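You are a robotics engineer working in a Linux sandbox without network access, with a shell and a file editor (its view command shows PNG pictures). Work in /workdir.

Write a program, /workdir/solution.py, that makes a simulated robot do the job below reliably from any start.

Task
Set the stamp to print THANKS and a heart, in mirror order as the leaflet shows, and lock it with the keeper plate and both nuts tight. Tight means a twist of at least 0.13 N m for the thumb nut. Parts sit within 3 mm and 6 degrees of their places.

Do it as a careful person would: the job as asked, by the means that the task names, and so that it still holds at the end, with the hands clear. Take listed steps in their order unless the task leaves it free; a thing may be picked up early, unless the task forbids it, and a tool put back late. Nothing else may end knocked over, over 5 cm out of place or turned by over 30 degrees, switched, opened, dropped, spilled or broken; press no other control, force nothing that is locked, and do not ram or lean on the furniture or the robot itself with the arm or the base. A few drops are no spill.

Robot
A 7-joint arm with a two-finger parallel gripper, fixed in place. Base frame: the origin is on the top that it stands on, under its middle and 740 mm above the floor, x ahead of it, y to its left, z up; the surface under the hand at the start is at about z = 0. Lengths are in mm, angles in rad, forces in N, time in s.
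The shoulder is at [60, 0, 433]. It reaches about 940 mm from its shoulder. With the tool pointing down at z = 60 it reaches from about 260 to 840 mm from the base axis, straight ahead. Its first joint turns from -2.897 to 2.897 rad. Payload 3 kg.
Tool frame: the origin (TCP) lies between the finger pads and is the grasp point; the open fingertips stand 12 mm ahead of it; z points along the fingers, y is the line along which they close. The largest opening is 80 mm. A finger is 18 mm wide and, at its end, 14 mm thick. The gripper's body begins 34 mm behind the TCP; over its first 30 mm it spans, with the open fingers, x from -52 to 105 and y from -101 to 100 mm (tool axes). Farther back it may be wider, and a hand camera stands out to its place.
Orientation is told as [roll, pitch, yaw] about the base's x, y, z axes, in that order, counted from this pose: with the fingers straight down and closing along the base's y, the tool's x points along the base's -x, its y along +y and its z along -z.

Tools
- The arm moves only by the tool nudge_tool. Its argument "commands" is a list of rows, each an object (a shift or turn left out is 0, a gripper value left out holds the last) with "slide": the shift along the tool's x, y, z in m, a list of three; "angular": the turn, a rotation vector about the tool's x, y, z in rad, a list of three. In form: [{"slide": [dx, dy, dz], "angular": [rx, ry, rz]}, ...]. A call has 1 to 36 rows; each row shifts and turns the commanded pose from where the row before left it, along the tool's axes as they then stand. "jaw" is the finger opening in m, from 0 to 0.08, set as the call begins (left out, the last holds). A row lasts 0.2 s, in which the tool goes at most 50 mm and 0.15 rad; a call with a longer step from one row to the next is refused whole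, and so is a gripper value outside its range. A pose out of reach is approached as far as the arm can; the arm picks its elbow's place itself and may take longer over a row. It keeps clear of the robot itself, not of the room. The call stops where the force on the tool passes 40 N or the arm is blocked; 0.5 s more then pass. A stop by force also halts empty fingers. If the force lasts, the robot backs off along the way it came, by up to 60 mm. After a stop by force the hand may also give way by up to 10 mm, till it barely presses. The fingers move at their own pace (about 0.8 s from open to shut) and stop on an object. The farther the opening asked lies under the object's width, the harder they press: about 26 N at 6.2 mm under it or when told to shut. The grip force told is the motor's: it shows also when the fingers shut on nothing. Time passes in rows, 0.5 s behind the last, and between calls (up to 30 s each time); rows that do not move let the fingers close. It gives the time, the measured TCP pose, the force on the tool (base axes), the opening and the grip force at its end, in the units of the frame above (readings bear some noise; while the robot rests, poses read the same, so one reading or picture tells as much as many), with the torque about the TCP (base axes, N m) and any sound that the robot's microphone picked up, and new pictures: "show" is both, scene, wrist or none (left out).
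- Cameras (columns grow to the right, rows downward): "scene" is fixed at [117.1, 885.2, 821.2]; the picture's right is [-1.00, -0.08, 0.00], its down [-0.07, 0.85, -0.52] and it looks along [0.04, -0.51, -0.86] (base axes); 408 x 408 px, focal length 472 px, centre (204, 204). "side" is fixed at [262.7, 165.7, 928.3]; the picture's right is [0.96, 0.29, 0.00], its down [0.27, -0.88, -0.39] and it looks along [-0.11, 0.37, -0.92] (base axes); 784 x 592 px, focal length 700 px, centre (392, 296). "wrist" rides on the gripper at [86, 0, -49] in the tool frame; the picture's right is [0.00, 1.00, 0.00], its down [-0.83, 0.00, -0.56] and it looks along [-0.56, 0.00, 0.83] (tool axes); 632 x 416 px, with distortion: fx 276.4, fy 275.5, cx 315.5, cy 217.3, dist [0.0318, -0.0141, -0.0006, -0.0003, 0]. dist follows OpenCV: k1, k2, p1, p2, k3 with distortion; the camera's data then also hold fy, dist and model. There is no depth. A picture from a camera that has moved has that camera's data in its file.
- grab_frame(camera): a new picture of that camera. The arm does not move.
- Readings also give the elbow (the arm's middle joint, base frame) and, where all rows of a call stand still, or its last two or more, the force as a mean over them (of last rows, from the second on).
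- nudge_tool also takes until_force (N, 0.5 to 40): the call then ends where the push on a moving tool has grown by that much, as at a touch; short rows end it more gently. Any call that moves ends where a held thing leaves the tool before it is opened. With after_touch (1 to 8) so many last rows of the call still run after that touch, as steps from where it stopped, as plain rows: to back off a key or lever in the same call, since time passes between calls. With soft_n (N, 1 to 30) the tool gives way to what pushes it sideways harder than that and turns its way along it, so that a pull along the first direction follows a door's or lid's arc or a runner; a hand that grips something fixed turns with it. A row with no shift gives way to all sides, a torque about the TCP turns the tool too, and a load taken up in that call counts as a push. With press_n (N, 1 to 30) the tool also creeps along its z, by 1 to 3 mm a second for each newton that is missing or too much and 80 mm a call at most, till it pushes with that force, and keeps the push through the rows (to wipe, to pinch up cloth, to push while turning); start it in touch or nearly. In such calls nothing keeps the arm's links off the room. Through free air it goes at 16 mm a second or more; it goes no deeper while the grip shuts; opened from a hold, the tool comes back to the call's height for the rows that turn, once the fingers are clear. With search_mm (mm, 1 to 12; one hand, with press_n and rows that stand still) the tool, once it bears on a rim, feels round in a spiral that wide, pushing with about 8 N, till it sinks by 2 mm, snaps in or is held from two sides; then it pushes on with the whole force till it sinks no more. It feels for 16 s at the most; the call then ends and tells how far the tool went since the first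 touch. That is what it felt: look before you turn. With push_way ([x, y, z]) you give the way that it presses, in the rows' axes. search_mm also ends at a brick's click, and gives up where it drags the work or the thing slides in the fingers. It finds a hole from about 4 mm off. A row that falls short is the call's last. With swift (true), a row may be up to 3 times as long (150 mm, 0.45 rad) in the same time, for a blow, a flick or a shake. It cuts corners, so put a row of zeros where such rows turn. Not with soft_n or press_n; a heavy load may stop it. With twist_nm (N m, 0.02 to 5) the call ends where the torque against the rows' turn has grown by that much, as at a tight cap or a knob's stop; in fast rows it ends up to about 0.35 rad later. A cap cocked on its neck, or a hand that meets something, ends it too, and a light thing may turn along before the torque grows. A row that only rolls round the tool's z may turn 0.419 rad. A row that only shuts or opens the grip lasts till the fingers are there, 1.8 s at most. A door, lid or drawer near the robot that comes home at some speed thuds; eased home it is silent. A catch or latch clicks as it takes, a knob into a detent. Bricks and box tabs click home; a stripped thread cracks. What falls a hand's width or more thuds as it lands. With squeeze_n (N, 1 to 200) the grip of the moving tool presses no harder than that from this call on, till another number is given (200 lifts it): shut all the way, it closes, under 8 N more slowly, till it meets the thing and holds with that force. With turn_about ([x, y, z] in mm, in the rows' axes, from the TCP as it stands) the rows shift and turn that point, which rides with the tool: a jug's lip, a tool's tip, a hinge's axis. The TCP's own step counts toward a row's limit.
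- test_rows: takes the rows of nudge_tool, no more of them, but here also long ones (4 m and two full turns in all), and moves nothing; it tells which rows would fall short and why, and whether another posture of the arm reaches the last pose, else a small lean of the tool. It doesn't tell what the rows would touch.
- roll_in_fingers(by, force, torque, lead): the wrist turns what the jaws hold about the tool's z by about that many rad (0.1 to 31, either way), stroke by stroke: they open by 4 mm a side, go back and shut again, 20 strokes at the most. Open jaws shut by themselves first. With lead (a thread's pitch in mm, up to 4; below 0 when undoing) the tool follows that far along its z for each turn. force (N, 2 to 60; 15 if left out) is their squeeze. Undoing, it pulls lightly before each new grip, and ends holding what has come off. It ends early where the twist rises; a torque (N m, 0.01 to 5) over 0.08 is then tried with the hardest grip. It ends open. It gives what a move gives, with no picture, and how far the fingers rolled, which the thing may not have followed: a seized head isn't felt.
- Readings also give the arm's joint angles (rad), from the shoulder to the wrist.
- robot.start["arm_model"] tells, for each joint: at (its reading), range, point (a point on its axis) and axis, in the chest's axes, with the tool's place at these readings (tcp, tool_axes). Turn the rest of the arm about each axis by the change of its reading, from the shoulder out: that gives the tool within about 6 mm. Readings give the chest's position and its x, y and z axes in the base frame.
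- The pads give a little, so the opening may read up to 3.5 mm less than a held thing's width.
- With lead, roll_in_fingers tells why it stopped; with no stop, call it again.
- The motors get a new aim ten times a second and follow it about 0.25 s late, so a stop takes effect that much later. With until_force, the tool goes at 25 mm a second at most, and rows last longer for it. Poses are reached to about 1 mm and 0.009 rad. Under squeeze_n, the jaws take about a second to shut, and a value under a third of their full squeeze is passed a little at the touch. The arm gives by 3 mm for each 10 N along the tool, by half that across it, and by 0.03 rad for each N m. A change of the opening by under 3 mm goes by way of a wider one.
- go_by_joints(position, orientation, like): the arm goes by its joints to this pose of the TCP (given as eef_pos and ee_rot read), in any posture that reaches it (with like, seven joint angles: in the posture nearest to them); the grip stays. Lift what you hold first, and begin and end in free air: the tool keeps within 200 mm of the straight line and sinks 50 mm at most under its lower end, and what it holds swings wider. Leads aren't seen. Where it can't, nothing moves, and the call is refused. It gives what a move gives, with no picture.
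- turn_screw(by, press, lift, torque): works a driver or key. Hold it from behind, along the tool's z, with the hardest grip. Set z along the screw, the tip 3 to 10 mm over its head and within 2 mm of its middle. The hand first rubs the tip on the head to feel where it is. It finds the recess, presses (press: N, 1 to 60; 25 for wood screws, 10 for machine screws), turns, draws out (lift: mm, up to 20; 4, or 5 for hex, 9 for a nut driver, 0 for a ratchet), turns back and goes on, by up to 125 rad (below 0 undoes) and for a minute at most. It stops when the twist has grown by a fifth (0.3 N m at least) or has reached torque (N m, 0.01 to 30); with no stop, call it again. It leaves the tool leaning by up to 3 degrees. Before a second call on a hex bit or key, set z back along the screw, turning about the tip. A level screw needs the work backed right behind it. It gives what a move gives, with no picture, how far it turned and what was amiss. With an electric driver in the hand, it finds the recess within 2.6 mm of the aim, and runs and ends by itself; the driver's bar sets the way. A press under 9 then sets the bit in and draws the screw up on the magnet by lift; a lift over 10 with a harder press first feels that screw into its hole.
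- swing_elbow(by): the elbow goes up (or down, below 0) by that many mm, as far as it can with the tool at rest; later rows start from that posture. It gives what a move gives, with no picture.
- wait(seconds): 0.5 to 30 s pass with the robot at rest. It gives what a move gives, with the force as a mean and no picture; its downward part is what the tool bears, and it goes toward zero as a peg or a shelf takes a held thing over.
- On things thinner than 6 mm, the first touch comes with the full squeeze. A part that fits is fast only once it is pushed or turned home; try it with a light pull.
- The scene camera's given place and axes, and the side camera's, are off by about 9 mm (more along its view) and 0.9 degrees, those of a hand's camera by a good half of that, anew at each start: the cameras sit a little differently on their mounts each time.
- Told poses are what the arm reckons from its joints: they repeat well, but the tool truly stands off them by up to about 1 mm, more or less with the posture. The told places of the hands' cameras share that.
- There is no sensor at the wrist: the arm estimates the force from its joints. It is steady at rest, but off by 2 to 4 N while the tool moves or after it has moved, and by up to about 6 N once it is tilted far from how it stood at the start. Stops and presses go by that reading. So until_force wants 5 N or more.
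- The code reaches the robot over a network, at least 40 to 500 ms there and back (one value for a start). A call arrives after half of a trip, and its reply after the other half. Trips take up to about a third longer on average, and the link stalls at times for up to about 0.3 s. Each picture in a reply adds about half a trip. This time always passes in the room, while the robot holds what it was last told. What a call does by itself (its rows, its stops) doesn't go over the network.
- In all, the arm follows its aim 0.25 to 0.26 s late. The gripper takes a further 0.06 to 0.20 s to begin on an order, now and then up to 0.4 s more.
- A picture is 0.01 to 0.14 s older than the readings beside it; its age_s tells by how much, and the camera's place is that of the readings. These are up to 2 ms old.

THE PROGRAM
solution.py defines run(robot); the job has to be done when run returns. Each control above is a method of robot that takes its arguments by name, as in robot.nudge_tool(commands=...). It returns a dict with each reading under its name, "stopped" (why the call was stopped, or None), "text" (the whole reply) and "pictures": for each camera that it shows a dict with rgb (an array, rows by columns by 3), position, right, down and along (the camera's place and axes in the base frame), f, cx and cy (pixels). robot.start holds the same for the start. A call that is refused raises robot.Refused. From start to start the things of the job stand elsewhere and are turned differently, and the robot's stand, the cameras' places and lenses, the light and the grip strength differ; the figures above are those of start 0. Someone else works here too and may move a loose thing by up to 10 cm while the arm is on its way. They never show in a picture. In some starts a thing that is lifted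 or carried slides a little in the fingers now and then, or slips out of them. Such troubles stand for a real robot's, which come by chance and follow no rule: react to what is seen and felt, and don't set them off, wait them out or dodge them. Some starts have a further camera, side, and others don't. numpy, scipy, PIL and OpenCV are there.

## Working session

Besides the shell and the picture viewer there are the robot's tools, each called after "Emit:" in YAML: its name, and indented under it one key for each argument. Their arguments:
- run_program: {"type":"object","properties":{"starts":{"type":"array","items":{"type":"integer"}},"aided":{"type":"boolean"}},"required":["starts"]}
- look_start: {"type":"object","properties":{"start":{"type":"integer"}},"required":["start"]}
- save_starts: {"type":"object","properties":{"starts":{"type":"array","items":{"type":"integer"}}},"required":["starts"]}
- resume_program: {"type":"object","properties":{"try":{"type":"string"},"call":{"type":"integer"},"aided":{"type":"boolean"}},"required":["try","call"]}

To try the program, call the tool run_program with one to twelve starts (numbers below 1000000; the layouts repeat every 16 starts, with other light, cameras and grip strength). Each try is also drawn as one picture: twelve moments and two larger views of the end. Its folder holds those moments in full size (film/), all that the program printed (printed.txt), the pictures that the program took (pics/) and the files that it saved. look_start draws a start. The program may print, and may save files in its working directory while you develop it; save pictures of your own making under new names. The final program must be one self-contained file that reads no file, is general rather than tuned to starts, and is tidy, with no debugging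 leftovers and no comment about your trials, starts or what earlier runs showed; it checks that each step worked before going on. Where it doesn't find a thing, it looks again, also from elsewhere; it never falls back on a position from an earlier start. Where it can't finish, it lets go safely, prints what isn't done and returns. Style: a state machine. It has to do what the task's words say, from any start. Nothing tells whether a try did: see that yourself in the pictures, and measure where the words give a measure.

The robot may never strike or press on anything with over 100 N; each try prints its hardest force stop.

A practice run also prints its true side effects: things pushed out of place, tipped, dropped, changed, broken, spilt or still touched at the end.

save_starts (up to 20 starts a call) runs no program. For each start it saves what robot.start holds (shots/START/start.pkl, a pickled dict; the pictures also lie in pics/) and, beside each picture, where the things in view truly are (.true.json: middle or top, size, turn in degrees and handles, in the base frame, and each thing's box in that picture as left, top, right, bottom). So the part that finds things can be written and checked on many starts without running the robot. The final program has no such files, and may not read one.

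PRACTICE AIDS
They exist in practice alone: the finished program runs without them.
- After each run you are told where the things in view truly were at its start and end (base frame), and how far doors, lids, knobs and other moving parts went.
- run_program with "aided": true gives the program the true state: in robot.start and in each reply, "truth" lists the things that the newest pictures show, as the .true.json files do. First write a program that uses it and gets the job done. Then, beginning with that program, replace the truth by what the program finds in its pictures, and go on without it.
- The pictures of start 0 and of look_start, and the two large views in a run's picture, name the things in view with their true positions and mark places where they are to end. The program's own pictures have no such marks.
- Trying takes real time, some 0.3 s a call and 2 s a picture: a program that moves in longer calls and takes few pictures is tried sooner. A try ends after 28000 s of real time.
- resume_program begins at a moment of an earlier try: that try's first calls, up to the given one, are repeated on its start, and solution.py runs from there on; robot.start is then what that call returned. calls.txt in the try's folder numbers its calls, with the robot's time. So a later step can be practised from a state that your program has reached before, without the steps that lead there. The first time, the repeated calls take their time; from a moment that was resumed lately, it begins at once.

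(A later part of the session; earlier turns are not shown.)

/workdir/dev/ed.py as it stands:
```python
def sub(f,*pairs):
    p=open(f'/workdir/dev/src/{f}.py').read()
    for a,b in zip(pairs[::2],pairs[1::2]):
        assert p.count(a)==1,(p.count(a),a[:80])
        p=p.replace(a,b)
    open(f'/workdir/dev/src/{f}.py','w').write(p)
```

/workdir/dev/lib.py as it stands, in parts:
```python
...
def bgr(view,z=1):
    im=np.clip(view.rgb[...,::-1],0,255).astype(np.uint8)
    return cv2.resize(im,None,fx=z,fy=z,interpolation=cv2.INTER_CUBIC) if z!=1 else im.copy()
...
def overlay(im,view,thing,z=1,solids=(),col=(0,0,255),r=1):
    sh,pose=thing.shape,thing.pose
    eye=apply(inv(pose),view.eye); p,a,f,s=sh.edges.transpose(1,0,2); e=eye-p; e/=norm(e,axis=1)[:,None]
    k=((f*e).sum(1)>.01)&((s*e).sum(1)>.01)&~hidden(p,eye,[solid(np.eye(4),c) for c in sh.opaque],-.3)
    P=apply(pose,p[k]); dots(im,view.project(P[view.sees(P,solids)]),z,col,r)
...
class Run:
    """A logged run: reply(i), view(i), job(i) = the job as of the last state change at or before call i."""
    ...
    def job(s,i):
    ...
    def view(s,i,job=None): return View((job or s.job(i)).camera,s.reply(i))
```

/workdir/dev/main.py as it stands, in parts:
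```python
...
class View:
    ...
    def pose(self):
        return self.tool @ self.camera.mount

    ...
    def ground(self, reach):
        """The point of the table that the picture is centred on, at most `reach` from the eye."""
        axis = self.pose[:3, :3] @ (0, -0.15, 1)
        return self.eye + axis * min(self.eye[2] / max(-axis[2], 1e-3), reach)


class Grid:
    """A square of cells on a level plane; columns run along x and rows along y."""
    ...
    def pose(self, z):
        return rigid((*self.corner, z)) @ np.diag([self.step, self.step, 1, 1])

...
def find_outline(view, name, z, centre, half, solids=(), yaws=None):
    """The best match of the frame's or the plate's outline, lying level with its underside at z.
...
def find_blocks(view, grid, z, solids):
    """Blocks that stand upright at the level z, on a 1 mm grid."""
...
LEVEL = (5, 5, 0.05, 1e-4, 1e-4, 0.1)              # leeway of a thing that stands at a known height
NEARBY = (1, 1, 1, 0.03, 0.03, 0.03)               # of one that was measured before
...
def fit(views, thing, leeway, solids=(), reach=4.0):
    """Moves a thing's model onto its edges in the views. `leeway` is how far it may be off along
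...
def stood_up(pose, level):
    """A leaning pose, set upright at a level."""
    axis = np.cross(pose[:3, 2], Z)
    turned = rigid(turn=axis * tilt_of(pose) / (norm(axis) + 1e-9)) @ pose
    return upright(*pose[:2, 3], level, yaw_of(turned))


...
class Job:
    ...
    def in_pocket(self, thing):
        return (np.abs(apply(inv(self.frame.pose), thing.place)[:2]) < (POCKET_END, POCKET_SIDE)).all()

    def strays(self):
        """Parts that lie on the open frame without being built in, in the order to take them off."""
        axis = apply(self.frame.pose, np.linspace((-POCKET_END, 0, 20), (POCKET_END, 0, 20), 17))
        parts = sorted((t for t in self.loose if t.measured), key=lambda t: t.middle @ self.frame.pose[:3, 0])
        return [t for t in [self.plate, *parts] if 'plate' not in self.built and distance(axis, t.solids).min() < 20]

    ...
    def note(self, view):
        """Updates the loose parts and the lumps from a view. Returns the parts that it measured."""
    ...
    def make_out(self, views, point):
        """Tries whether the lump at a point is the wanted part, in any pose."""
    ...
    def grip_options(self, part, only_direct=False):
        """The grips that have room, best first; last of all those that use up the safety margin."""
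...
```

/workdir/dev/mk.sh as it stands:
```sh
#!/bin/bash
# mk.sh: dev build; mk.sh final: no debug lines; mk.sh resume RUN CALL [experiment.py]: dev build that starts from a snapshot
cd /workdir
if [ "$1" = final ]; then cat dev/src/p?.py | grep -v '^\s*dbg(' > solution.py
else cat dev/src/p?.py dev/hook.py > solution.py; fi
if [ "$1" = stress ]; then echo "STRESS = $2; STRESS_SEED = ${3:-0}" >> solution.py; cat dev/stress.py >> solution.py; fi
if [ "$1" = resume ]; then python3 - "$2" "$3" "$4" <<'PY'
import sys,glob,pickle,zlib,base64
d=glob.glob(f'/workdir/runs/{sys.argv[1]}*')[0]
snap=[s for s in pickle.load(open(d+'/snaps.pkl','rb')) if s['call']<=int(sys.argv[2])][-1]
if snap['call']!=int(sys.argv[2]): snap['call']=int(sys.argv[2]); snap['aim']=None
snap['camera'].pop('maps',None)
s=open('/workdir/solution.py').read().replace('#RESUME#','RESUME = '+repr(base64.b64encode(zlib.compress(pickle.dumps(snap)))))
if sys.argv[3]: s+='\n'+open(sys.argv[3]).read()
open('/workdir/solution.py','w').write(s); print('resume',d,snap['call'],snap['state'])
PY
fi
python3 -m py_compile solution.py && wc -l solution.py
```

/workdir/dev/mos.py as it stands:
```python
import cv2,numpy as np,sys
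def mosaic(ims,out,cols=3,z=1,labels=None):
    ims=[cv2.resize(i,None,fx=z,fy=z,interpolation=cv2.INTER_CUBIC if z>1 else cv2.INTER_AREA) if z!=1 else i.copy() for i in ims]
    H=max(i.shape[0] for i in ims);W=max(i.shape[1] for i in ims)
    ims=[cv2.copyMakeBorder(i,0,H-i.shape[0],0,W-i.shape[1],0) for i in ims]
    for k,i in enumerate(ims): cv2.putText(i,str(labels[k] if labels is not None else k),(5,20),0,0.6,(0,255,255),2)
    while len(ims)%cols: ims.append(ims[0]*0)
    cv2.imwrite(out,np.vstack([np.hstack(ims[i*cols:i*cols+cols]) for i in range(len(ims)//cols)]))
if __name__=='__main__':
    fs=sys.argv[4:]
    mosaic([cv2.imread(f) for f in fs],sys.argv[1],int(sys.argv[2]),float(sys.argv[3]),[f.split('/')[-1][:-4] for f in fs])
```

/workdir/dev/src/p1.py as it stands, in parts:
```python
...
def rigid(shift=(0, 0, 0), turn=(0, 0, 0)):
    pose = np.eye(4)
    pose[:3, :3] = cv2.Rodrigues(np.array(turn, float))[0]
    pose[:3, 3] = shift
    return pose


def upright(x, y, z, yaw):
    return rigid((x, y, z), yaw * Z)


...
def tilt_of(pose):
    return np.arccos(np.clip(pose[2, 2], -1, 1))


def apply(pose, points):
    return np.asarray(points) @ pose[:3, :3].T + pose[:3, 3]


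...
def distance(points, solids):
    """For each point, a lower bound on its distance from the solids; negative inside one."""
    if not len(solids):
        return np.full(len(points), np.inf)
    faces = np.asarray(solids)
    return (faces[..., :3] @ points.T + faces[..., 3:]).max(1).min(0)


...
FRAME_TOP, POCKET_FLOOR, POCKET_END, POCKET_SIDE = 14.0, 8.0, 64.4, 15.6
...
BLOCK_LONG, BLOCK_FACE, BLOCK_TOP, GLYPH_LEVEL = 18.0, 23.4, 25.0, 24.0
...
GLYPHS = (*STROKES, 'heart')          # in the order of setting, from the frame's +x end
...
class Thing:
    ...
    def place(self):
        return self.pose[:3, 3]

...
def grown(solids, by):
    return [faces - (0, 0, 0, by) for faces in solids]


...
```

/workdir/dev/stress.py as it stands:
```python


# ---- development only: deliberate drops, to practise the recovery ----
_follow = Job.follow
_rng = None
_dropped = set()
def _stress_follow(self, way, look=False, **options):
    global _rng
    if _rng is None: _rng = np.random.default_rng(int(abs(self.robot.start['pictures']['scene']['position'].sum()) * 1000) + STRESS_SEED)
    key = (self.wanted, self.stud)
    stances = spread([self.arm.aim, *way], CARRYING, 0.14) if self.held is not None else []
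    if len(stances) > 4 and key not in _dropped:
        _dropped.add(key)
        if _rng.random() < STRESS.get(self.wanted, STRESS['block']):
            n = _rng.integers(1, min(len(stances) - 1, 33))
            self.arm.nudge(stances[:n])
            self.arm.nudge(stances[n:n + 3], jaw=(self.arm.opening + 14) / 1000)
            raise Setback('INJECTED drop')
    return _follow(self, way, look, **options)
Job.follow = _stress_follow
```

```bash
cd /workdir; awk '/STATE APPROACH heart/{f=1} f' runs/030_start43/dbg.txt | grep -v "lumps\|measure nut" | cut -c1-150 | head -60
```

```text
[145] STATE APPROACH heart 237.0
[146]    grip [276.62 354.51  21.26   0.     0.     1.66] True 21.7 39.7 0.59 1 30.21
[147]    measure heart [276.28 356.96   0.26] 95.55 0.0 0.74
[147] STATE GRIP heart 240.7
[152]    shut [ 0.63  0.53  0.54  0.   -0.   -0.  ] 21.5 36.0
[152] STATE SET_BLOCK heart 248.5
[154]    load [-2.26 -0.    1.02  0.01 20.33 -0.  ] 0.59 0.0
[154] SETBACK the part has slid too far in the fingers
[154] STATE RECOVER heart 252.6
[155]    DROPPED [494.37 308.36  47.28   1.  ]
[156] STATE EXAMINE heart 256.7
[158]    measure heart [494.51 301.76   8.26] -6.18 0.0 0.97
[158] STATE APPROACH heart 258.1
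[159]    grip [492.52 301.98  29.26   0.     0.    -0.11] True 21.7 39.7 0.59 1 36.14
[160]    measure heart [497.5  302.32   8.26] -4.06 0.0 0.55
[160]    measure heart [496.9  302.46   8.26] -4.59 0.0 0.55
[160] STATE APPROACH heart 260.4
[160] STATE SEARCH heart 260.4
[160] STATE EXAMINE heart 260.4
[162] STATE APPROACH heart 263.0
[163]    grip [492.67 301.9   29.26   0.     0.    -0.09] True 21.7 39.7 0.59 1 36.13
[164]    measure heart [497.57 301.85   8.26] -1.5 0.0 0.53
[164] STATE EXAMINE heart 266.0
[166]    measure heart [494.94 302.18   8.26] -4.97 0.0 0.92
[168]    measure heart [493.28 307.55   8.26] -2.88 0.0 0.88
[170]    measure heart [490.08 303.12   8.26] -5.69 0.0 0.9
[170] STATE APPROACH heart 275.5
[171]    grip [488.09 303.32  29.26   0.     0.     3.04] True 21.7 39.7 0.59 1 36.16
[172]    measure heart [487.14 303.15   8.26] -6.18 0.0 0.62
[172]    measure heart [490.15 302.96   8.26] -8.61 0.0 0.47
[172] STATE APPROACH heart 277.5
[172] STATE SEARCH heart 277.5
[172] STATE EXAMINE heart 277.5
[174] STATE APPROACH heart 280.5
[175]    grip [487.67 306.9   29.26   0.     0.     3.05] True 21.7 39.7 0.59 1 35.61
[176]    measure heart [487.51 302.91   8.26] -4.1 0.0 0.54
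[176] STATE EXAMINE heart 284.0
[178]    measure heart [490.02 302.59   8.26] -5.44 0.0 0.82
[180]    measure heart [493.63 307.25   8.26] -3.65 0.0 0.87
[180]    measure heart [490.25 303.81   8.26] -9.09 0.0 0.29
[182]    measure heart [494.86 301.74   8.26] -7.38 0.0 0.77
[182] STATE APPROACH heart 293.3
[183]    grip [492.88 302.    29.26   0.     0.    -0.13] True 21.7 39.7 0.59 1 36.14
[184]    measure heart [498.1  300.81   8.26] -4.57 0.0 0.64
[184]    measure heart [498.   302.02   8.26] -5.07 0.0 0.55
[184] STATE APPROACH heart 295.4
[184] STATE SEARCH heart 295.4
[184] STATE EXAMINE heart 295.4
[186] STATE APPROACH heart 298.5
[187]    grip [494.67 301.9   29.26   0.     0.     0.21] False 21.7 44.2 10.69 1 36.65
[188]    measure heart [497.18 302.84   8.26] -6.21 0.0 0.54
[188] STATE EXAMINE heart 302.4
[190]    measure heart [494.2  302.84   8.26] -3.27 0.0 0.82
[192]    measure heart [491.53 307.63   8.26] -4.28 0.0 0.84
[194]    measure heart [489.67 302.05   8.26] -3.97 0.0 0.86
[194] STATE APPROACH heart 311.8
[195]    grip [487.67 302.19  29.26   0.     0.     3.07] True 21.7 39.7 0.59 1 36.34
[196]    measure heart [487.44 303.08   8.26] -4.27 0.0 0.6
[196]    measure heart [487.53 303.04   8.26] -3.79 0.0 0.59
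[196] STATE APPROACH heart 314.0
```

```bash
cd /workdir/dev; cat > /tmp/e.py <<'EOF'
import sys; sys.path.insert(0,'/workdir/dev')
from ed import sub
sub('p4',
'''    def in_pocket(self, thing):
        return (np.abs(apply(inv(self.frame.pose), thing.place)[:2]) < (POCKET_END, POCKET_SIDE)).all()
''','''    def on_frame(self, thing):
        return distance(np.r_[thing.place[:2], FRAME_TOP / 2][None], self.frame.solids)[0] < 0
''',
'''        seen = max((fit([view], thing, leeway, others, reach)
                    for leeway, reach in ([(LEVEL, 4)] if level else [(NEARBY, 4), (3 * np.array(NEARBY), 9)])),
                   key=lambda seen: seen.support)
''','''        trials = [(thing, LEVEL, 4)] if level else [(thing, NEARBY, 4), (thing, 3 * np.array(NEARBY), 9)]
        if level and thing.name in GLYPHS and self.on_frame(thing):
            sight = view.eye - thing.place - BLOCK_TOP * Z
            for rise in self.frame.place[2] + np.array([POCKET_FLOOR, FRAME_TOP]) - thing.place[2]:
                trials.append((Thing(thing.name, rigid(sight * rise / sight[2]) @ thing.pose), LEVEL, 4))
        seen = max((fit([view], guess, leeway, others, reach) for guess, leeway, reach in trials),
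                   key=lambda seen: seen.support)
''',
'''stood_up(seen.pose, thing.place[2]) if level''','''stood_up(seen.pose, seen.pose[2, 3]) if level''',
'''(stands_clear or self.in_pocket(thing))''','''(stands_clear or self.on_frame(thing))''',
'''        raised_up = find_blocks(view, Grid(self.frame.place, 85, 1), level + POCKET_FLOOR, screens)
        found = [t for t in found if not self.in_pocket(t)] + [t for t in raised_up if self.in_pocket(t)]
''','''        higher = find_blocks(view, Grid(self.frame.place, 125, 1), level + POCKET_FLOOR, screens)
        found = [*itertools.filterfalse(self.on_frame, found), *filter(self.on_frame, higher)]
''',
'''            lumpy = bool(near or (lumpy and self.failed_grips))
''','''            lumpy = bool(near) or len(self.failed_grips) > (0 if lumpy else 1)
''')
EOF
python /tmp/e.py; cat > /tmp/t.py <<'EOF'
import sys; sys.path.insert(0,'/workdir/dev')
from lib import *
main.dbg=lambda *a:None
for tag,c0,cs in (('030_start43',156,(158,160,162,164,166,168,170,172,176)),('029_start27',169,(169,171,173,175,177))):
  R=Run(tag)
  for c in cs:
    j=R.job(c0); t=time.time()
    m=j.note(R.view(c,j)); print(c,[(t.name,apply(inv(j.frame.pose),t.place).round(1).tolist()) for t in j.strays()],[l.place.round() for l in j.lumps],round(time.time()-t,1))
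R=Run('030_start43'); j=R.job(164); j.wanted='heart'
vs=[R.view(c,j) for c in (166,168,170)]
j.make_out(vs,np.array([494,302,20.])); print([(t.name,t.middle,np.degrees(tilt_of(t.pose)),t.scores) for t in j.strays()])
p=j.strays()[0]
for g in itertools.islice(j.grip_options(p),3): print(g.stance,g.direct,g.cost)
EOF
python /tmp/t.py
```

```text
158 [('heart', [-58.1, -6.6, 14.0])] [array([207., 221.,   0.]), array([ -9., 359.,   0.])] 0.7
160 [('heart', [-57.8, -6.4, 14.0])] [array([207., 221.,   0.]), array([ -9., 359.,   0.])] 0.3
162 [] [array([207., 221.,   0.]), array([ -9., 359.,   0.])] 0.4
164 [('heart', [-57.8, -6.5, 14.0])] [array([207., 221.,   0.]), array([ -9., 359.,   0.])] 0.2
166 [('heart', [-57.7, -6.5, 14.0])] [array([207., 221.,   0.]), array([ -9., 359.,   0.])] 0.3
168 [('heart', [-57.8, -6.4, 14.0])] [array([207., 221.,   0.]), array([ -9., 359.,   0.])] 0.3
170 [('heart', [-57.7, -6.2, 14.0])] [array([207., 221.,   0.]), array([ -9., 359.,   0.])] 0.3
172 [('heart', [-58.1, -6.4, 14.0])] [array([207., 221.,   0.]), array([ -9., 359.,   0.])] 0.2
176 [('heart', [-57.8, -6.4, 14.0])] [array([207., 221.,   0.]), array([ -9., 359.,   0.])] 0.3
169 [('K', [-52.4, 0.1, 8.0]), ('S', [-33.1, 0.2, 8.0])] [array([206., 226.,  -0.])] 0.5
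171 [('K', [-51.6, 0.3, 8.0]), ('S', [-32.4, 0.4, 8.0])] [array([206., 226.,  -0.])] 0.4
173 [('K', [-51.8, 0.4, 8.0]), ('S', [-32.6, 0.4, 8.0])] [array([206., 226.,  -0.])] 0.5
175 [('K', [-52.0, 0.5, 8.0]), ('S', [-32.7, 0.8, 8.0])] [array([206., 226.,  -0.])] 0.6
177 [('K', [-52.4, 0.7, 8.0]), ('S', [-33.1, 0.8, 8.0])] [array([206., 226.,  -0.])] 0.4
[('heart', array([492.68, 302.21,  26.58]), np.float64(0.0), {'heart': np.float64(0.8507295173961841)})]
[490.69 302.41  35.08   0.     0.     3.05] True 0.5859375
[490.69 302.41  35.08   0.     0.     3.05] True 1.6859375
[490.69 302.41  42.08   0.     0.    -0.1 ] True 2.6416666666666666
```

```bash
cd /workdir/dev; cat > /tmp/e.py <<'EOF'
import sys; sys.path.insert(0,'/workdir/dev')
from ed import sub
sub('p4','''        if best.support < 0.55:
''','''        if best.support < 0.55 or self.arm.opening < 4:
''')
EOF
python /tmp/e.py; cd ..; dev/mk.sh; for s in 37 33; do grep -v "lumps\|measure\|built\|refit" runs/030_start$s/dbg.txt | grep -B7 -A3 "SETBACK" | cut -c1-130; echo; done
```

```text
2302 solution.py
```

Emit:
run_program:
  starts: [43,38,40,41,42,44,45,47]

```text
start 43: the program ran to its end; ended at 481 s after 263 calls; force stops 0; side effects: none; picture: runs/031_start43/film.png
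truly, at the start (base frame, mm): stamp frame middle [549.0, 304.0, 14.0], turned -5.0 degrees; letter t block middle [451.0, 405.0, 13.0], turned -64.0 degrees; letter h block middle [763.0, 226.0, 13.0], turned -68.0 degrees; letter a block middle [505.0, 380.0, 13.0], turned -71.0 degrees; letter n block middle [821.0, 291.0, 13.0], turned 45.0 degrees; letter k block middle [388.0, 310.0, 13.0], turned -37.0 degrees; letter s block middle [685.0, 28.0, 13.0], turned 51.0 degrees; heart block middle [276.0, 357.0, 13.0], turned 95.0 degrees; keeper plate middle [550.0, 187.0, 15.0], turned -4.0 degrees; thumb nut middle [349.0, 190.0, 6.0], turned -1.0 degrees; thumb nut middle [721.0, 345.0, 6.0], turned -130.0 degrees
truly, at the end (base frame, mm): stamp frame middle [552.0, 304.0, 14.0], turned -5.0 degrees; letter t block middle [607.0, 299.0, 21.0], turned -5.0 degrees; letter h block middle [589.0, 301.0, 21.0], turned 175.0 degrees; letter a block middle [571.0, 302.0, 21.0], turned -5.0 degrees; letter n block middle [891.0, 348.0, 13.0], turned 49.0 degrees; letter k block middle [388.0, 310.0, 13.0], turned -37.0 degrees; letter s block middle [685.0, 28.0, 13.0], turned 51.0 degrees; heart block middle [276.0, 357.0, 13.0], turned 95.0 degrees; keeper plate middle [550.0, 187.0, 15.0], turned -4.0 degrees; thumb nut middle [349.0, 190.0, 6.0], turned -1.0 degrees; thumb nut middle [721.0, 345.0, 6.0], turned -130.0 degrees; plate rest middle [550.0, 187.0, 6.0], turned -4.0 degrees
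APPROACH (N): no grip has room
APPROACH (N): no grip has room
APPROACH (N): no grip has room
APPROACH (N): no grip has room
APPROACH (N): no grip has room
APPROACH (N): no grip has room
APPROACH (N): no grip has room
APPROACH (N): no grip has room
APPROACH (N): no grip has room
APPROACH (N): no grip has room
APPROACH (N): no grip has room
APPROACH (N): no grip has room
APPROACH (N): no grip has room
APPROACH (N): no grip has room
APPROACH (N): no grip has room
APPROACH (N): no grip has room
APPROACH (N): no grip has room
APPROACH (N): no grip has room
APPROACH (N): no grip has room
APPROACH (N): no grip has room
APPROACH (N): no grip has room
APPROACH (N): no grip has room
APPROACH (N): no grip has room
Not done: the N block, the K block, the S block, the heart block, the plate, the first nut, the second nut

start 38: the program ran to its end; ended at 998 s after 530 calls; force stops 0; side effects: none; picture: runs/031_start38/film.png
truly, at the start (base frame, mm): stamp frame middle [57.0, 458.0, 14.0], turned 45.0 degrees; letter t block middle [-158.0, 398.0, 13.0], turned 99.0 degrees; letter h block middle [222.0, 343.0, 13.0], turned 30.0 degrees; letter a block middle [-44.0, 515.0, 13.0], turned 155.0 degrees; letter n block middle [330.0, 586.0, 13.0], turned 2.0 degrees; letter k block middle [-80.0, 335.0, 13.0], turned 58.0 degrees; letter s block middle [120.0, 626.0, 13.0], turned -179.0 degrees; heart block middle [-110.0, 475.0, 13.0], turned 102.0 degrees; keeper plate middle [131.0, 420.0, 15.0], turned 45.0 degrees; thumb nut middle [7.0, 541.0, 6.0], turned -58.0 degrees; thumb nut middle [199.0, 587.0, 6.0], turned 75.0 degrees; plate rest middle [131.0, 420.0, 6.0], turned 45.0 degrees
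truly, at the end (base frame, mm): stamp frame middle [59.0, 458.0, 14.0], turned 46.0 degrees; letter t block middle [97.0, 498.0, 21.0], turned 46.0 degrees; letter h block middle [84.0, 485.0, 21.0], turned 46.0 degrees; letter a block middle [72.0, 472.0, 21.0], turned 46.0 degrees; letter n block middle [59.0, 458.0, 21.0], turned 46.0 degrees; letter k block middle [47.0, 446.0, 21.0], turned 46.0 degrees; letter s block middle [34.0, 433.0, 21.0], turned -134.0 degrees; heart block middle [21.0, 419.0, 21.0], turned 46.0 degrees; keeper plate middle [59.0, 458.0, 16.0], turned 46.0 degrees; thumb nut middle [128.0, 530.0, 24.0], turned -70.0 degrees; thumb nut middle [-11.0, 385.0, 24.0], turned 64.0 degrees; plate rest middle [132.0, 420.0, 6.0], turned 45.0 degrees; leaflet middle [-122.0, 684.0, 133.0], turned 46.0 degrees; low diamond tile middle [-183.0, 240.0, 7.0], turned 38.0 degrees; tall diamond tile middle [-127.0, 183.0, 11.0], turned 47.0 degrees; tall diamond tile middle [-240.0, 296.0, 11.0], turned 50.0 degrees
Twist on the first nut: about 0.32 N m
Twist on the second nut: about 0.25 N m
The stamp is set and locked.

start 40: the program ran to its end; ended at 1005 s after 600 calls; force stops 0; side effects: none; picture: runs/031_start40/film.png
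truly, at the start (base frame, mm): stamp frame middle [612.0, 248.0, 14.0], turned -6.0 degrees; letter t block middle [430.0, 338.0, 13.0], turned 90.0 degrees; letter h block middle [698.0, 30.0, 13.0], turned 109.0 degrees; letter a block middle [299.0, 401.0, 13.0], turned -107.0 degrees; letter n block middle [732.0, 95.0, 13.0], turned 44.0 degrees; letter k block middle [641.0, 336.0, 13.0], turned -108.0 degrees; letter s block middle [809.0, 295.0, 13.0], turned 6.0 degrees; heart block middle [516.0, 356.0, 13.0], turned 107.0 degrees; keeper plate middle [571.0, 136.0, 15.0], turned 4.0 degrees; thumb nut middle [372.0, 197.0, 6.0], turned -18.0 degrees; thumb nut middle [855.0, 254.0, 6.0], turned -32.0 degrees; tall diamond tile middle [240.0, 329.0, 11.0], turned 5.0 degrees; low diamond tile middle [240.0, 249.0, 7.0], turned -7.0 degrees; low diamond tile middle [140.0, 329.0, 7.0], turned 3.0 degrees; low diamond tile middle [140.0, 249.0, 7.0], turned -4.0 degrees; tall diamond tile middle [240.0, 169.0, 11.0], turned 2.0 degrees
truly, at the end (base frame, mm): stamp frame middle [615.0, 246.0, 14.0], turned -6.0 degrees; letter t block middle [669.0, 240.0, 21.0], turned -6.0 degrees; letter h block middle [652.0, 242.0, 21.0], turned -6.0 degrees; letter a block middle [634.0, 244.0, 21.0], turned -6.0 degrees; letter n block middle [616.0, 246.0, 21.0], turned 174.0 degrees; letter k block middle [598.0, 248.0, 21.0], turned -6.0 degrees; letter s block middle [580.0, 250.0, 21.0], turned -7.0 degrees; heart block middle [561.0, 252.0, 21.0], turned -6.0 degrees; keeper plate middle [614.0, 247.0, 16.0], turned -6.0 degrees; thumb nut middle [516.0, 257.0, 24.0], turned -54.0 degrees; thumb nut middle [714.0, 234.0, 24.0], turned -113.0 degrees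; plate rest middle [571.0, 136.0, 6.0], turned 4.0 degrees; leaflet middle [626.0, 493.0, 133.0], turned 2.0 degrees; low diamond tile middle [240.0, 249.0, 7.0], turned -7.0 degrees; tall diamond tile middle [240.0, 169.0, 11.0], turned 2.0 degrees; tall diamond tile middle [240.0, 329.0, 11.0], turned 5.0 degrees
Twist on the first nut: about 0.20 N m
Twist on the second nut: about 0.23 N m
The stamp is set and locked.

start 41: the program ran to its end; ended at 1185 s after 742 calls; force stops 0; side effects: none; picture: runs/031_start41/film.png
truly, at the start (base frame, mm): stamp frame middle [305.0, -310.0, 14.0], turned -88.0 degrees; letter t block middle [352.0, -109.0, 13.0], turned -157.0 degrees; letter h block middle [400.0, -267.0, 13.0], turned 148.0 degrees; letter a block middle [394.0, -165.0, 13.0], turned -130.0 degrees; letter n block middle [224.0, -472.0, 13.0], turned -142.0 degrees; letter k block middle [445.0, 14.0, 13.0], turned 101.0 degrees; letter s block middle [74.0, -325.0, 13.0], turned -26.0 degrees; heart block middle [378.0, -446.0, 13.0], turned -53.0 degrees; keeper plate middle [198.0, -280.0, 15.0], turned -80.0 degrees; thumb nut middle [96.0, -239.0, 6.0], turned -87.0 degrees; thumb nut middle [379.0, -573.0, 6.0], turned -161.0 degrees; leaflet middle [533.0, -332.0, 133.0], turned -90.0 degrees; tall diamond tile middle [379.0, 60.0, 11.0], turned -85.0 degrees; plate rest middle [198.0, -280.0, 6.0], turned -80.0 degrees; low diamond tile middle [299.0, 60.0, 7.0], turned -97.0 degrees
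truly, at the end (base frame, mm): stamp frame middle [302.0, -313.0, 14.0], turned -88.0 degrees; letter t block middle [304.0, -368.0, 21.0], turned -88.0 degrees; letter h block middle [303.0, -350.0, 21.0], turned -88.0 degrees; letter a block middle [303.0, -332.0, 21.0], turned -88.0 degrees; letter n block middle [302.0, -314.0, 21.0], turned 92.0 degrees; letter k block middle [301.0, -296.0, 21.0], turned -88.0 degrees; letter s block middle [301.0, -278.0, 21.0], turned 92.0 degrees; heart block middle [301.0, -258.0, 21.0], turned -89.0 degrees; keeper plate middle [303.0, -313.0, 16.0], turned -88.0 degrees; thumb nut middle [299.0, -213.0, 24.0], turned 24.0 degrees; thumb nut middle [305.0, -413.0, 24.0], turned 180.0 degrees; plate rest middle [198.0, -280.0, 6.0], turned -80.0 degrees; leaflet middle [533.0, -332.0, 133.0], turned -90.0 degrees; low diamond tile middle [299.0, 60.0, 7.0], turned -97.0 degrees; tall diamond tile middle [219.0, 60.0, 11.0], turned -88.0 degrees; tall diamond tile middle [379.0, 60.0, 11.0], turned -85.0 degrees
PUT_ASIDE (nut): stopped in row 1: the held thing left the tool; the commanded pose is now the measured one
RUN_DOWN (nut): the nut is not on the stud
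SET_NUT (nut): the nut does not take the thread this way up
Twist on the first nut: about 0.31 N m
Twist on the second nut: about 0.22 N m
The stamp is set and locked.

start 42: the program ran to its end; ended at 770 s after 485 calls; force stops 0; side effects: none; picture: runs/031_start42/film.png
truly, at the start (base frame, mm): stamp frame middle [507.0, 265.0, 14.0], turned -5.0 degrees; letter t block middle [294.0, 367.0, 13.0], turned 177.0 degrees; letter h block middle [734.0, 171.0, 13.0], turned 153.0 degrees; letter a block middle [317.0, 212.0, 13.0], turned 15.0 degrees; letter n block middle [709.0, 103.0, 13.0], turned 29.0 degrees; letter k block middle [478.0, 378.0, 13.0], turned 110.0 degrees; letter s block middle [618.0, 378.0, 13.0], turned -137.0 degrees; heart block middle [426.0, 353.0, 13.0], turned 125.0 degrees; keeper plate middle [465.0, 108.0, 15.0], turned -22.0 degrees; thumb nut middle [309.0, 87.0, 6.0], turned -8.0 degrees; thumb nut middle [621.0, 161.0, 6.0], turned 171.0 degrees; leaflet middle [469.0, 526.0, 133.0], turned -1.0 degrees; tall diamond tile middle [140.0, 329.0, 11.0], turned 5.0 degrees; low diamond tile middle [140.0, 249.0, 7.0], turned -7.0 degrees; tall diamond tile middle [140.0, 169.0, 11.0], turned 2.0 degrees; plate rest middle [465.0, 108.0, 6.0], turned -22.0 degrees
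truly, at the end (base frame, mm): stamp frame middle [509.0, 264.0, 14.0], turned -5.0 degrees; letter t block middle [564.0, 259.0, 21.0], turned -5.0 degrees; letter h block middle [546.0, 261.0, 21.0], turned -5.0 degrees; letter a block middle [528.0, 262.0, 21.0], turned -5.0 degrees; letter n block middle [510.0, 264.0, 21.0], turned -5.0 degrees; letter k block middle [492.0, 266.0, 21.0], turned -5.0 degrees; letter s block middle [474.0, 268.0, 21.0], turned 175.0 degrees; heart block middle [455.0, 270.0, 21.0], turned -5.0 degrees; keeper plate middle [510.0, 265.0, 16.0], turned -5.0 degrees; thumb nut middle [410.0, 274.0, 24.0], turned 8.0 degrees; thumb nut middle [609.0, 255.0, 24.0], turned 172.0 degrees; plate rest middle [465.0, 108.0, 6.0], turned -23.0 degrees; leaflet middle [469.0, 526.0, 133.0], turned -1.0 degrees; low diamond tile middle [140.0, 249.0, 7.0], turned -7.0 degrees; tall diamond tile middle [140.0, 329.0, 11.0], turned 5.0 degrees; tall diamond tile middle [140.0, 169.0, 11.0], turned 2.0 degrees
PUT_ASIDE (nut): stopped in row 3: the held thing left the tool; the commanded pose is now the measured one
Twist on the first nut: about 0.17 N m
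Twist on the second nut: about 0.20 N m
The stamp is set and locked.

start 44: the program ran to its end; ended at 85 s after 25 calls; force stops 0; side effects: none; picture: runs/031_start44/film.png
truly, at the start (base frame, mm): stamp frame middle [217.0, 573.0, 14.0], turned 50.0 degrees; letter t block middle [111.0, 610.0, 13.0], turned -15.0 degrees; letter h block middle [558.0, 578.0, 13.0], turned 103.0 degrees; letter a block middle [39.0, 502.0, 13.0], turned 99.0 degrees; letter n block middle [435.0, 659.0, 13.0], turned -17.0 degrees; letter k block middle [66.0, 403.0, 13.0], turned 37.0 degrees; letter s block middle [370.0, 489.0, 13.0], turned -82.0 degrees; heart block middle [304.0, 725.0, 13.0], turned 76.0 degrees; keeper plate middle [309.0, 531.0, 15.0], turned 47.0 degrees; thumb nut middle [199.0, 379.0, 6.0], turned 39.0 degrees; thumb nut middle [487.0, 471.0, 6.0], turned -20.0 degrees; tall diamond tile middle [50.0, 289.0, 11.0], turned 47.0 degrees; plate rest middle [309.0, 531.0, 6.0], turned 47.0 degrees; low diamond tile middle [-6.0, 346.0, 7.0], turned 38.0 degrees; tall diamond tile middle [-63.0, 402.0, 11.0], turned 50.0 degrees; tall diamond tile middle [-21.0, 218.0, 11.0], turned 53.0 degrees
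truly, at the end (base frame, mm): stamp frame middle [217.0, 573.0, 14.0], turned 50.0 degrees; letter t block middle [111.0, 610.0, 13.0], turned -15.0 degrees; letter h block middle [558.0, 578.0, 13.0], turned 103.0 degrees; letter a block middle [39.0, 502.0, 13.0], turned 99.0 degrees; letter n block middle [435.0, 659.0, 13.0], turned -17.0 degrees; letter k block middle [66.0, 403.0, 13.0], turned 37.0 degrees; letter s block middle [370.0, 489.0, 13.0], turned -82.0 degrees; heart block middle [304.0, 725.0, 13.0], turned 76.0 degrees; keeper plate middle [309.0, 531.0, 15.0], turned 47.0 degrees; thumb nut middle [199.0, 379.0, 6.0], turned 39.0 degrees; thumb nut middle [487.0, 471.0, 6.0], turned -20.0 degrees; leaflet middle [48.0, 776.0, 133.0], turned 45.0 degrees; plate rest middle [309.0, 531.0, 6.0], turned 47.0 degrees; tall diamond tile middle [-63.0, 402.0, 11.0], turned 50.0 degrees; low diamond tile middle [-6.0, 346.0, 7.0], turned 38.0 degrees; tall diamond tile middle [50.0, 289.0, 11.0], turned 47.0 degrees
Not done: the T block, the H block, the A block, the N block, the K block, the S block, the heart block, the plate, the first nut, the second nut

start 45: the program ran to its end; ended at 780 s after 531 calls; force stops 0; side effects: none; picture: runs/031_start45/film.png
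truly, at the start (base frame, mm): stamp frame middle [506.0, 245.0, 14.0], turned 5.0 degrees; letter t block middle [355.0, 368.0, 13.0], turned 129.0 degrees; letter h block middle [700.0, 309.0, 13.0], turned -146.0 degrees; letter a block middle [444.0, 75.0, 13.0], turned 31.0 degrees; letter n block middle [791.0, 169.0, 13.0], turned 40.0 degrees; letter k block middle [518.0, 344.0, 13.0], turned -123.0 degrees; letter s block middle [614.0, 361.0, 13.0], turned 98.0 degrees; heart block middle [347.0, 289.0, 13.0], turned 78.0 degrees; keeper plate middle [490.0, 154.0, 15.0], turned 0.0 degrees; thumb nut middle [340.0, 240.0, 6.0], turned -133.0 degrees; thumb nut middle [681.0, 158.0, 6.0], turned -42.0 degrees; leaflet middle [436.0, 521.0, 133.0], turned 2.0 degrees; plate rest middle [490.0, 154.0, 6.0], turned 0.0 degrees; tall diamond tile middle [140.0, 329.0, 11.0], turned 5.0 degrees
truly, at the end (base frame, mm): stamp frame middle [506.0, 244.0, 14.0], turned 4.0 degrees; letter t block middle [561.0, 248.0, 21.0], turned 4.0 degrees; letter h block middle [543.0, 247.0, 21.0], turned -176.0 degrees; letter a block middle [525.0, 246.0, 21.0], turned 4.0 degrees; letter n block middle [507.0, 245.0, 21.0], turned -176.0 degrees; letter k block middle [489.0, 243.0, 21.0], turned 4.0 degrees; letter s block middle [471.0, 242.0, 21.0], turned 4.0 degrees; heart block middle [452.0, 241.0, 21.0], turned 3.0 degrees; keeper plate middle [506.0, 245.0, 16.0], turned 3.0 degrees; thumb nut middle [406.0, 238.0, 24.0], turned -148.0 degrees; thumb nut middle [605.0, 250.0, 24.0], turned -61.0 degrees; plate rest middle [495.0, 136.0, 6.0], turned 14.0 degrees; leaflet middle [436.0, 521.0, 133.0], turned 2.0 degrees; tall diamond tile middle [140.0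, 169.0, 11.0], turned 2.0 degrees
SET_PLATE (plate): stopped in row 5: the held thing left the tool; the commanded pose is now the measured one
Twist on the first nut: about 0.18 N m
Twist on the second nut: about 0.29 N m
The stamp is set and locked.

start 47: the program ran to its end; ended at 896 s after 493 calls; force stops 0; side effects: none; picture: runs/031_start47/film.png
truly, at the start (base frame, mm): stamp frame middle [415.0, -314.0, 14.0], turned 111.0 degrees; letter t block middle [278.0, 91.0, 13.0], turned 127.0 degrees; letter h block middle [266.0, -97.0, 13.0], turned 71.0 degrees; letter a block middle [412.0, 86.0, 13.0], turned -84.0 degrees; letter n block middle [383.0, 47.0, 13.0], turned 48.0 degrees; letter k block middle [447.0, 47.0, 13.0], turned -125.0 degrees; letter s block middle [612.0, -44.0, 13.0], turned -76.0 degrees; heart block middle [507.0, 85.0, 13.0], turned 46.0 degrees; keeper plate middle [324.0, -37.0, 15.0], turned -44.0 degrees; thumb nut middle [477.0, -84.0, 6.0], turned -114.0 degrees; thumb nut middle [439.0, -45.0, 6.0], turned -65.0 degrees; plate rest middle [324.0, -37.0, 6.0], turned -44.0 degrees; leaflet middle [656.0, 115.0, 133.0], turned -46.0 degrees
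truly, at the end (base frame, mm): stamp frame middle [413.0, -315.0, 14.0], turned 111.0 degrees; letter t block middle [433.0, -366.0, 21.0], turned -69.0 degrees; letter h block middle [427.0, -349.0, 21.0], turned -69.0 degrees; letter a block middle [421.0, -332.0, 21.0], turned -69.0 degrees; letter n block middle [414.0, -316.0, 21.0], turned -69.0 degrees; letter k block middle [408.0, -299.0, 21.0], turned -69.0 degrees; letter s block middle [401.0, -282.0, 21.0], turned 111.0 degrees; heart block middle [394.0, -264.0, 21.0], turned -69.0 degrees; keeper plate middle [414.0, -315.0, 16.0], turned -69.0 degrees; thumb nut middle [449.0, -408.0, 24.0], turned -117.0 degrees; thumb nut middle [378.0, -221.0, 24.0], turned -100.0 degrees; plate rest middle [323.0, -37.0, 6.0], turned -44.0 degrees
Twist on the first nut: about 0.19 N m
Twist on the second nut: about 0.23 N m
The stamp is set and locked.
```

```bash
cd /workdir; awk '/STATE APPROACH N/{f=1} f' runs/031_start43/dbg.txt | grep -v "lumps\|measure nut" | cut -c1-130 | head -24; echo; cut -c1-220 runs/031_start44/dbg.txt | grep -v "lumps\|measure" | head -30
```

```text
[76] STATE APPROACH N 134.8
[77]    grip [820.22 289.1   23.97   0.    -0.42   0.79] False 21.7 39.7 9.94 1 15.24
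[78] STATE APPROACH N 140.0
[78] STATE SEARCH N 140.0
[78] STATE EXAMINE N 140.0
[80] STATE APPROACH N 141.8
[85]    unwind True [ 0.25  0.1   0.08  2.2  -0.01  0.84 -0.41] [573.3  176.7  338.6    0.    -0.     0.75]
[85] SETBACK no grip has room
[85] STATE RECOVER N 151.5
[86] STATE EXAMINE N 152.8
[86]    unwind False [ 0.25  0.07  0.08  2.18 -0.    0.89 -0.42] [573.2  176.7  358.4    0.    -0.     0.75]
[88]    measure N [890.48 348.59   0.35] 50.19 0.0 0.93
[88] STATE APPROACH N 157.8
[93]    unwind True [ 0.34  0.1   0.07  2.2  -0.01  0.84 -2.59] [560.4 212.8 338.1  -0.    0.    3. ]
[93] SETBACK no grip has room
[93] STATE RECOVER N 168.8
[94] STATE EXAMINE N 170.1
[94]    unwind False [ 0.33  0.07  0.07  2.18 -0.01  0.89 -2.59] [559.2 212.4 358.4   0.   -0.    3. ]
[96]    measure N [890.92 348.27   0.35] 49.9 0.0 0.98
[96]    measure N [890.92 348.26   0.35] 49.91 0.0 0.98
[96] STATE APPROACH N 172.9
[101]    unwind True [ 0.41  0.1  -0.01  2.21  0.    0.83 -2.6 ] [558.7  213.6  338.1   -0.     0.01   3.01]
[101] SETBACK no grip has room
[101] STATE RECOVER N 183.4

[0] STATE SURVEY None 0.0
[7]    outline plate 0.81 [309.06 537.61  12.  ]
[7]    outline frame 0.62 [491.81 246.52   0.  ]
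[7]    found [491.81 246.52   0.  ] [309.06 537.61  12.  ] [(array([-274.,  273.]), 45, -213, 207), (array([-304.,  296.]), 46, 385, 805)]
[7] STATE CALIBRATE None 15.1
[15]    mount [ 89.7   -4.69 -52.2 ] 0.0 6 [503.61 235.39   0.  ] 45.13
[15]    leaflets [array([-417.,  119., -121.,  416.]), array([-35., 548., 250., 856.])]
[15]    loose [('heart', [305.0, 728.0], False), ('nut', [487.0, 473.0], False), ('nut', [198.0, 382.0], False), ('A', [40.0, 504.0], False)]
[15] STATE CHOOSE None 40.3
[15] STATE APPROACH T 40.3
[15] STATE SEARCH T 40.3
[15] STATE EXAMINE T 40.3
[15]    unwind False [ 1.41  0.77 -0.92  2.5  -0.97 -0.41 -1.46] [454.7 245.1 120.1   0.    0.4   3.2]
[15]    unwind False [ 1.41  0.77 -0.92  2.5  -0.97 -0.41 -1.46] [454.7 245.1 120.1   0.    0.4   3.2]
[15] STATE APPROACH T 40.3
[15] STATE SEARCH T 40.3
[15] STATE EXAMINE T 40.3
[15]    unwind False [ 1.41  0.77 -0.92  2.5  -0.97 -0.41 -1.46] [454.7 245.1 120.1   0.    0.4   3.2]
[15]    unwind False [ 1.41  0.77 -0.92  2.5  -0.97 -0.41 -1.46] [454.7 245.1 120.1   0.    0.4   3.2]
[15] STATE APPROACH T 40.3
[15] STATE SEARCH T 40.3
[15] STATE EXAMINE T 40.3
[17] STATE APPROACH T 58.0
[17] STATE SEARCH T 58.0
[17] STATE EXAMINE T 58.0
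[19] STATE APPROACH T 60.7
[19] STATE SEARCH T 60.7
[19] STATE EXAMINE T 60.7
[19]    unwind False [ 1.48  0.44 -0.2   2.5   0.27  0.37 -0.2 ] [197.7  399.3  109.2    0.01   0.15   1.24]
[19]    unwind False [ 1.48  0.44 -0.2   2.5   0.27  0.37 -0.2 ] [197.7  399.3  109.2    0.01   0.15   1.24]
```

```bash
cd /workdir; cat > /tmp/t.py <<'EOF'
import sys; sys.path.insert(0,'/workdir/dev')
from lib import *
R=Run('031_start44'); j=R.job(7); ims=[]
true=Thing('frame',upright(217,573,0,np.radians(50)))
screens=grown(j.room.solids+j.plate.solids,10)
for c in (2,3,4,5,6,7):
    v=R.view(c,j); im=bgr(v)
    s,p=find_outline(v,'frame',0,v.ground(600),340,screens); s2,p2=find_outline(v,'frame',0,true.place,30,screens)
    print(c,round(s,2),p[:2,3],round(s2,2),p2[:2,3],fit([v],Thing('frame',p),(5,5,10,.015,.015,.05),screens,reach=9).support,fit([v],Thing('frame',p2),(5,5,10,.015,.015,.05),screens,reach=9).support)
    if c in(2,4,6): overlay(im,v,Thing('frame',p),r=0); ims.append(im)
cv2.imwrite('/tmp/a.png',np.hstack(ims))
EOF
python /tmp/t.py; grep -h "outline frame" runs/0[23]*_start*/dbg.txt | awk '{print $4}' | sort | tr '\n' ' '
```

```text
2 0.62 [491.81 246.52] 0.55 [213. 573.] 0.5696969696969697 1.0
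3 0.69 [211.54 572.16] 0.68 [211. 571.] 1.0 1.0
4 0.6 [217.06 557.61] 0.73 [219. 573.] 0.5529953917050692 0.863013698630137
5 0.73 [227.16 569.31] 0.73 [229. 571.] 0.47317073170731705 0.525
6 0.53 [207.5  570.28] 0.54 [209. 573.] 1.0 1.0
7 0.7 [208.8  576.01] 0.7 [207. 577.] 1.0 1.0
0.62 0.65 0.65 0.65 0.67 0.72 0.72 0.77 0.78 0.8 0.82 0.83 0.84 0.84 0.84 0.84 0.84 0.85 0.85 0.85 0.85 0.85 0.85 0.85 0.85 0.85 0.85 0.85 0.85 0.85 0.86 0.86 0.86 0.86 0.86 0.86 0.86 0.86 0.86 0.86 0.86 0.87 0.87 0.87 0.87 0.88 
```

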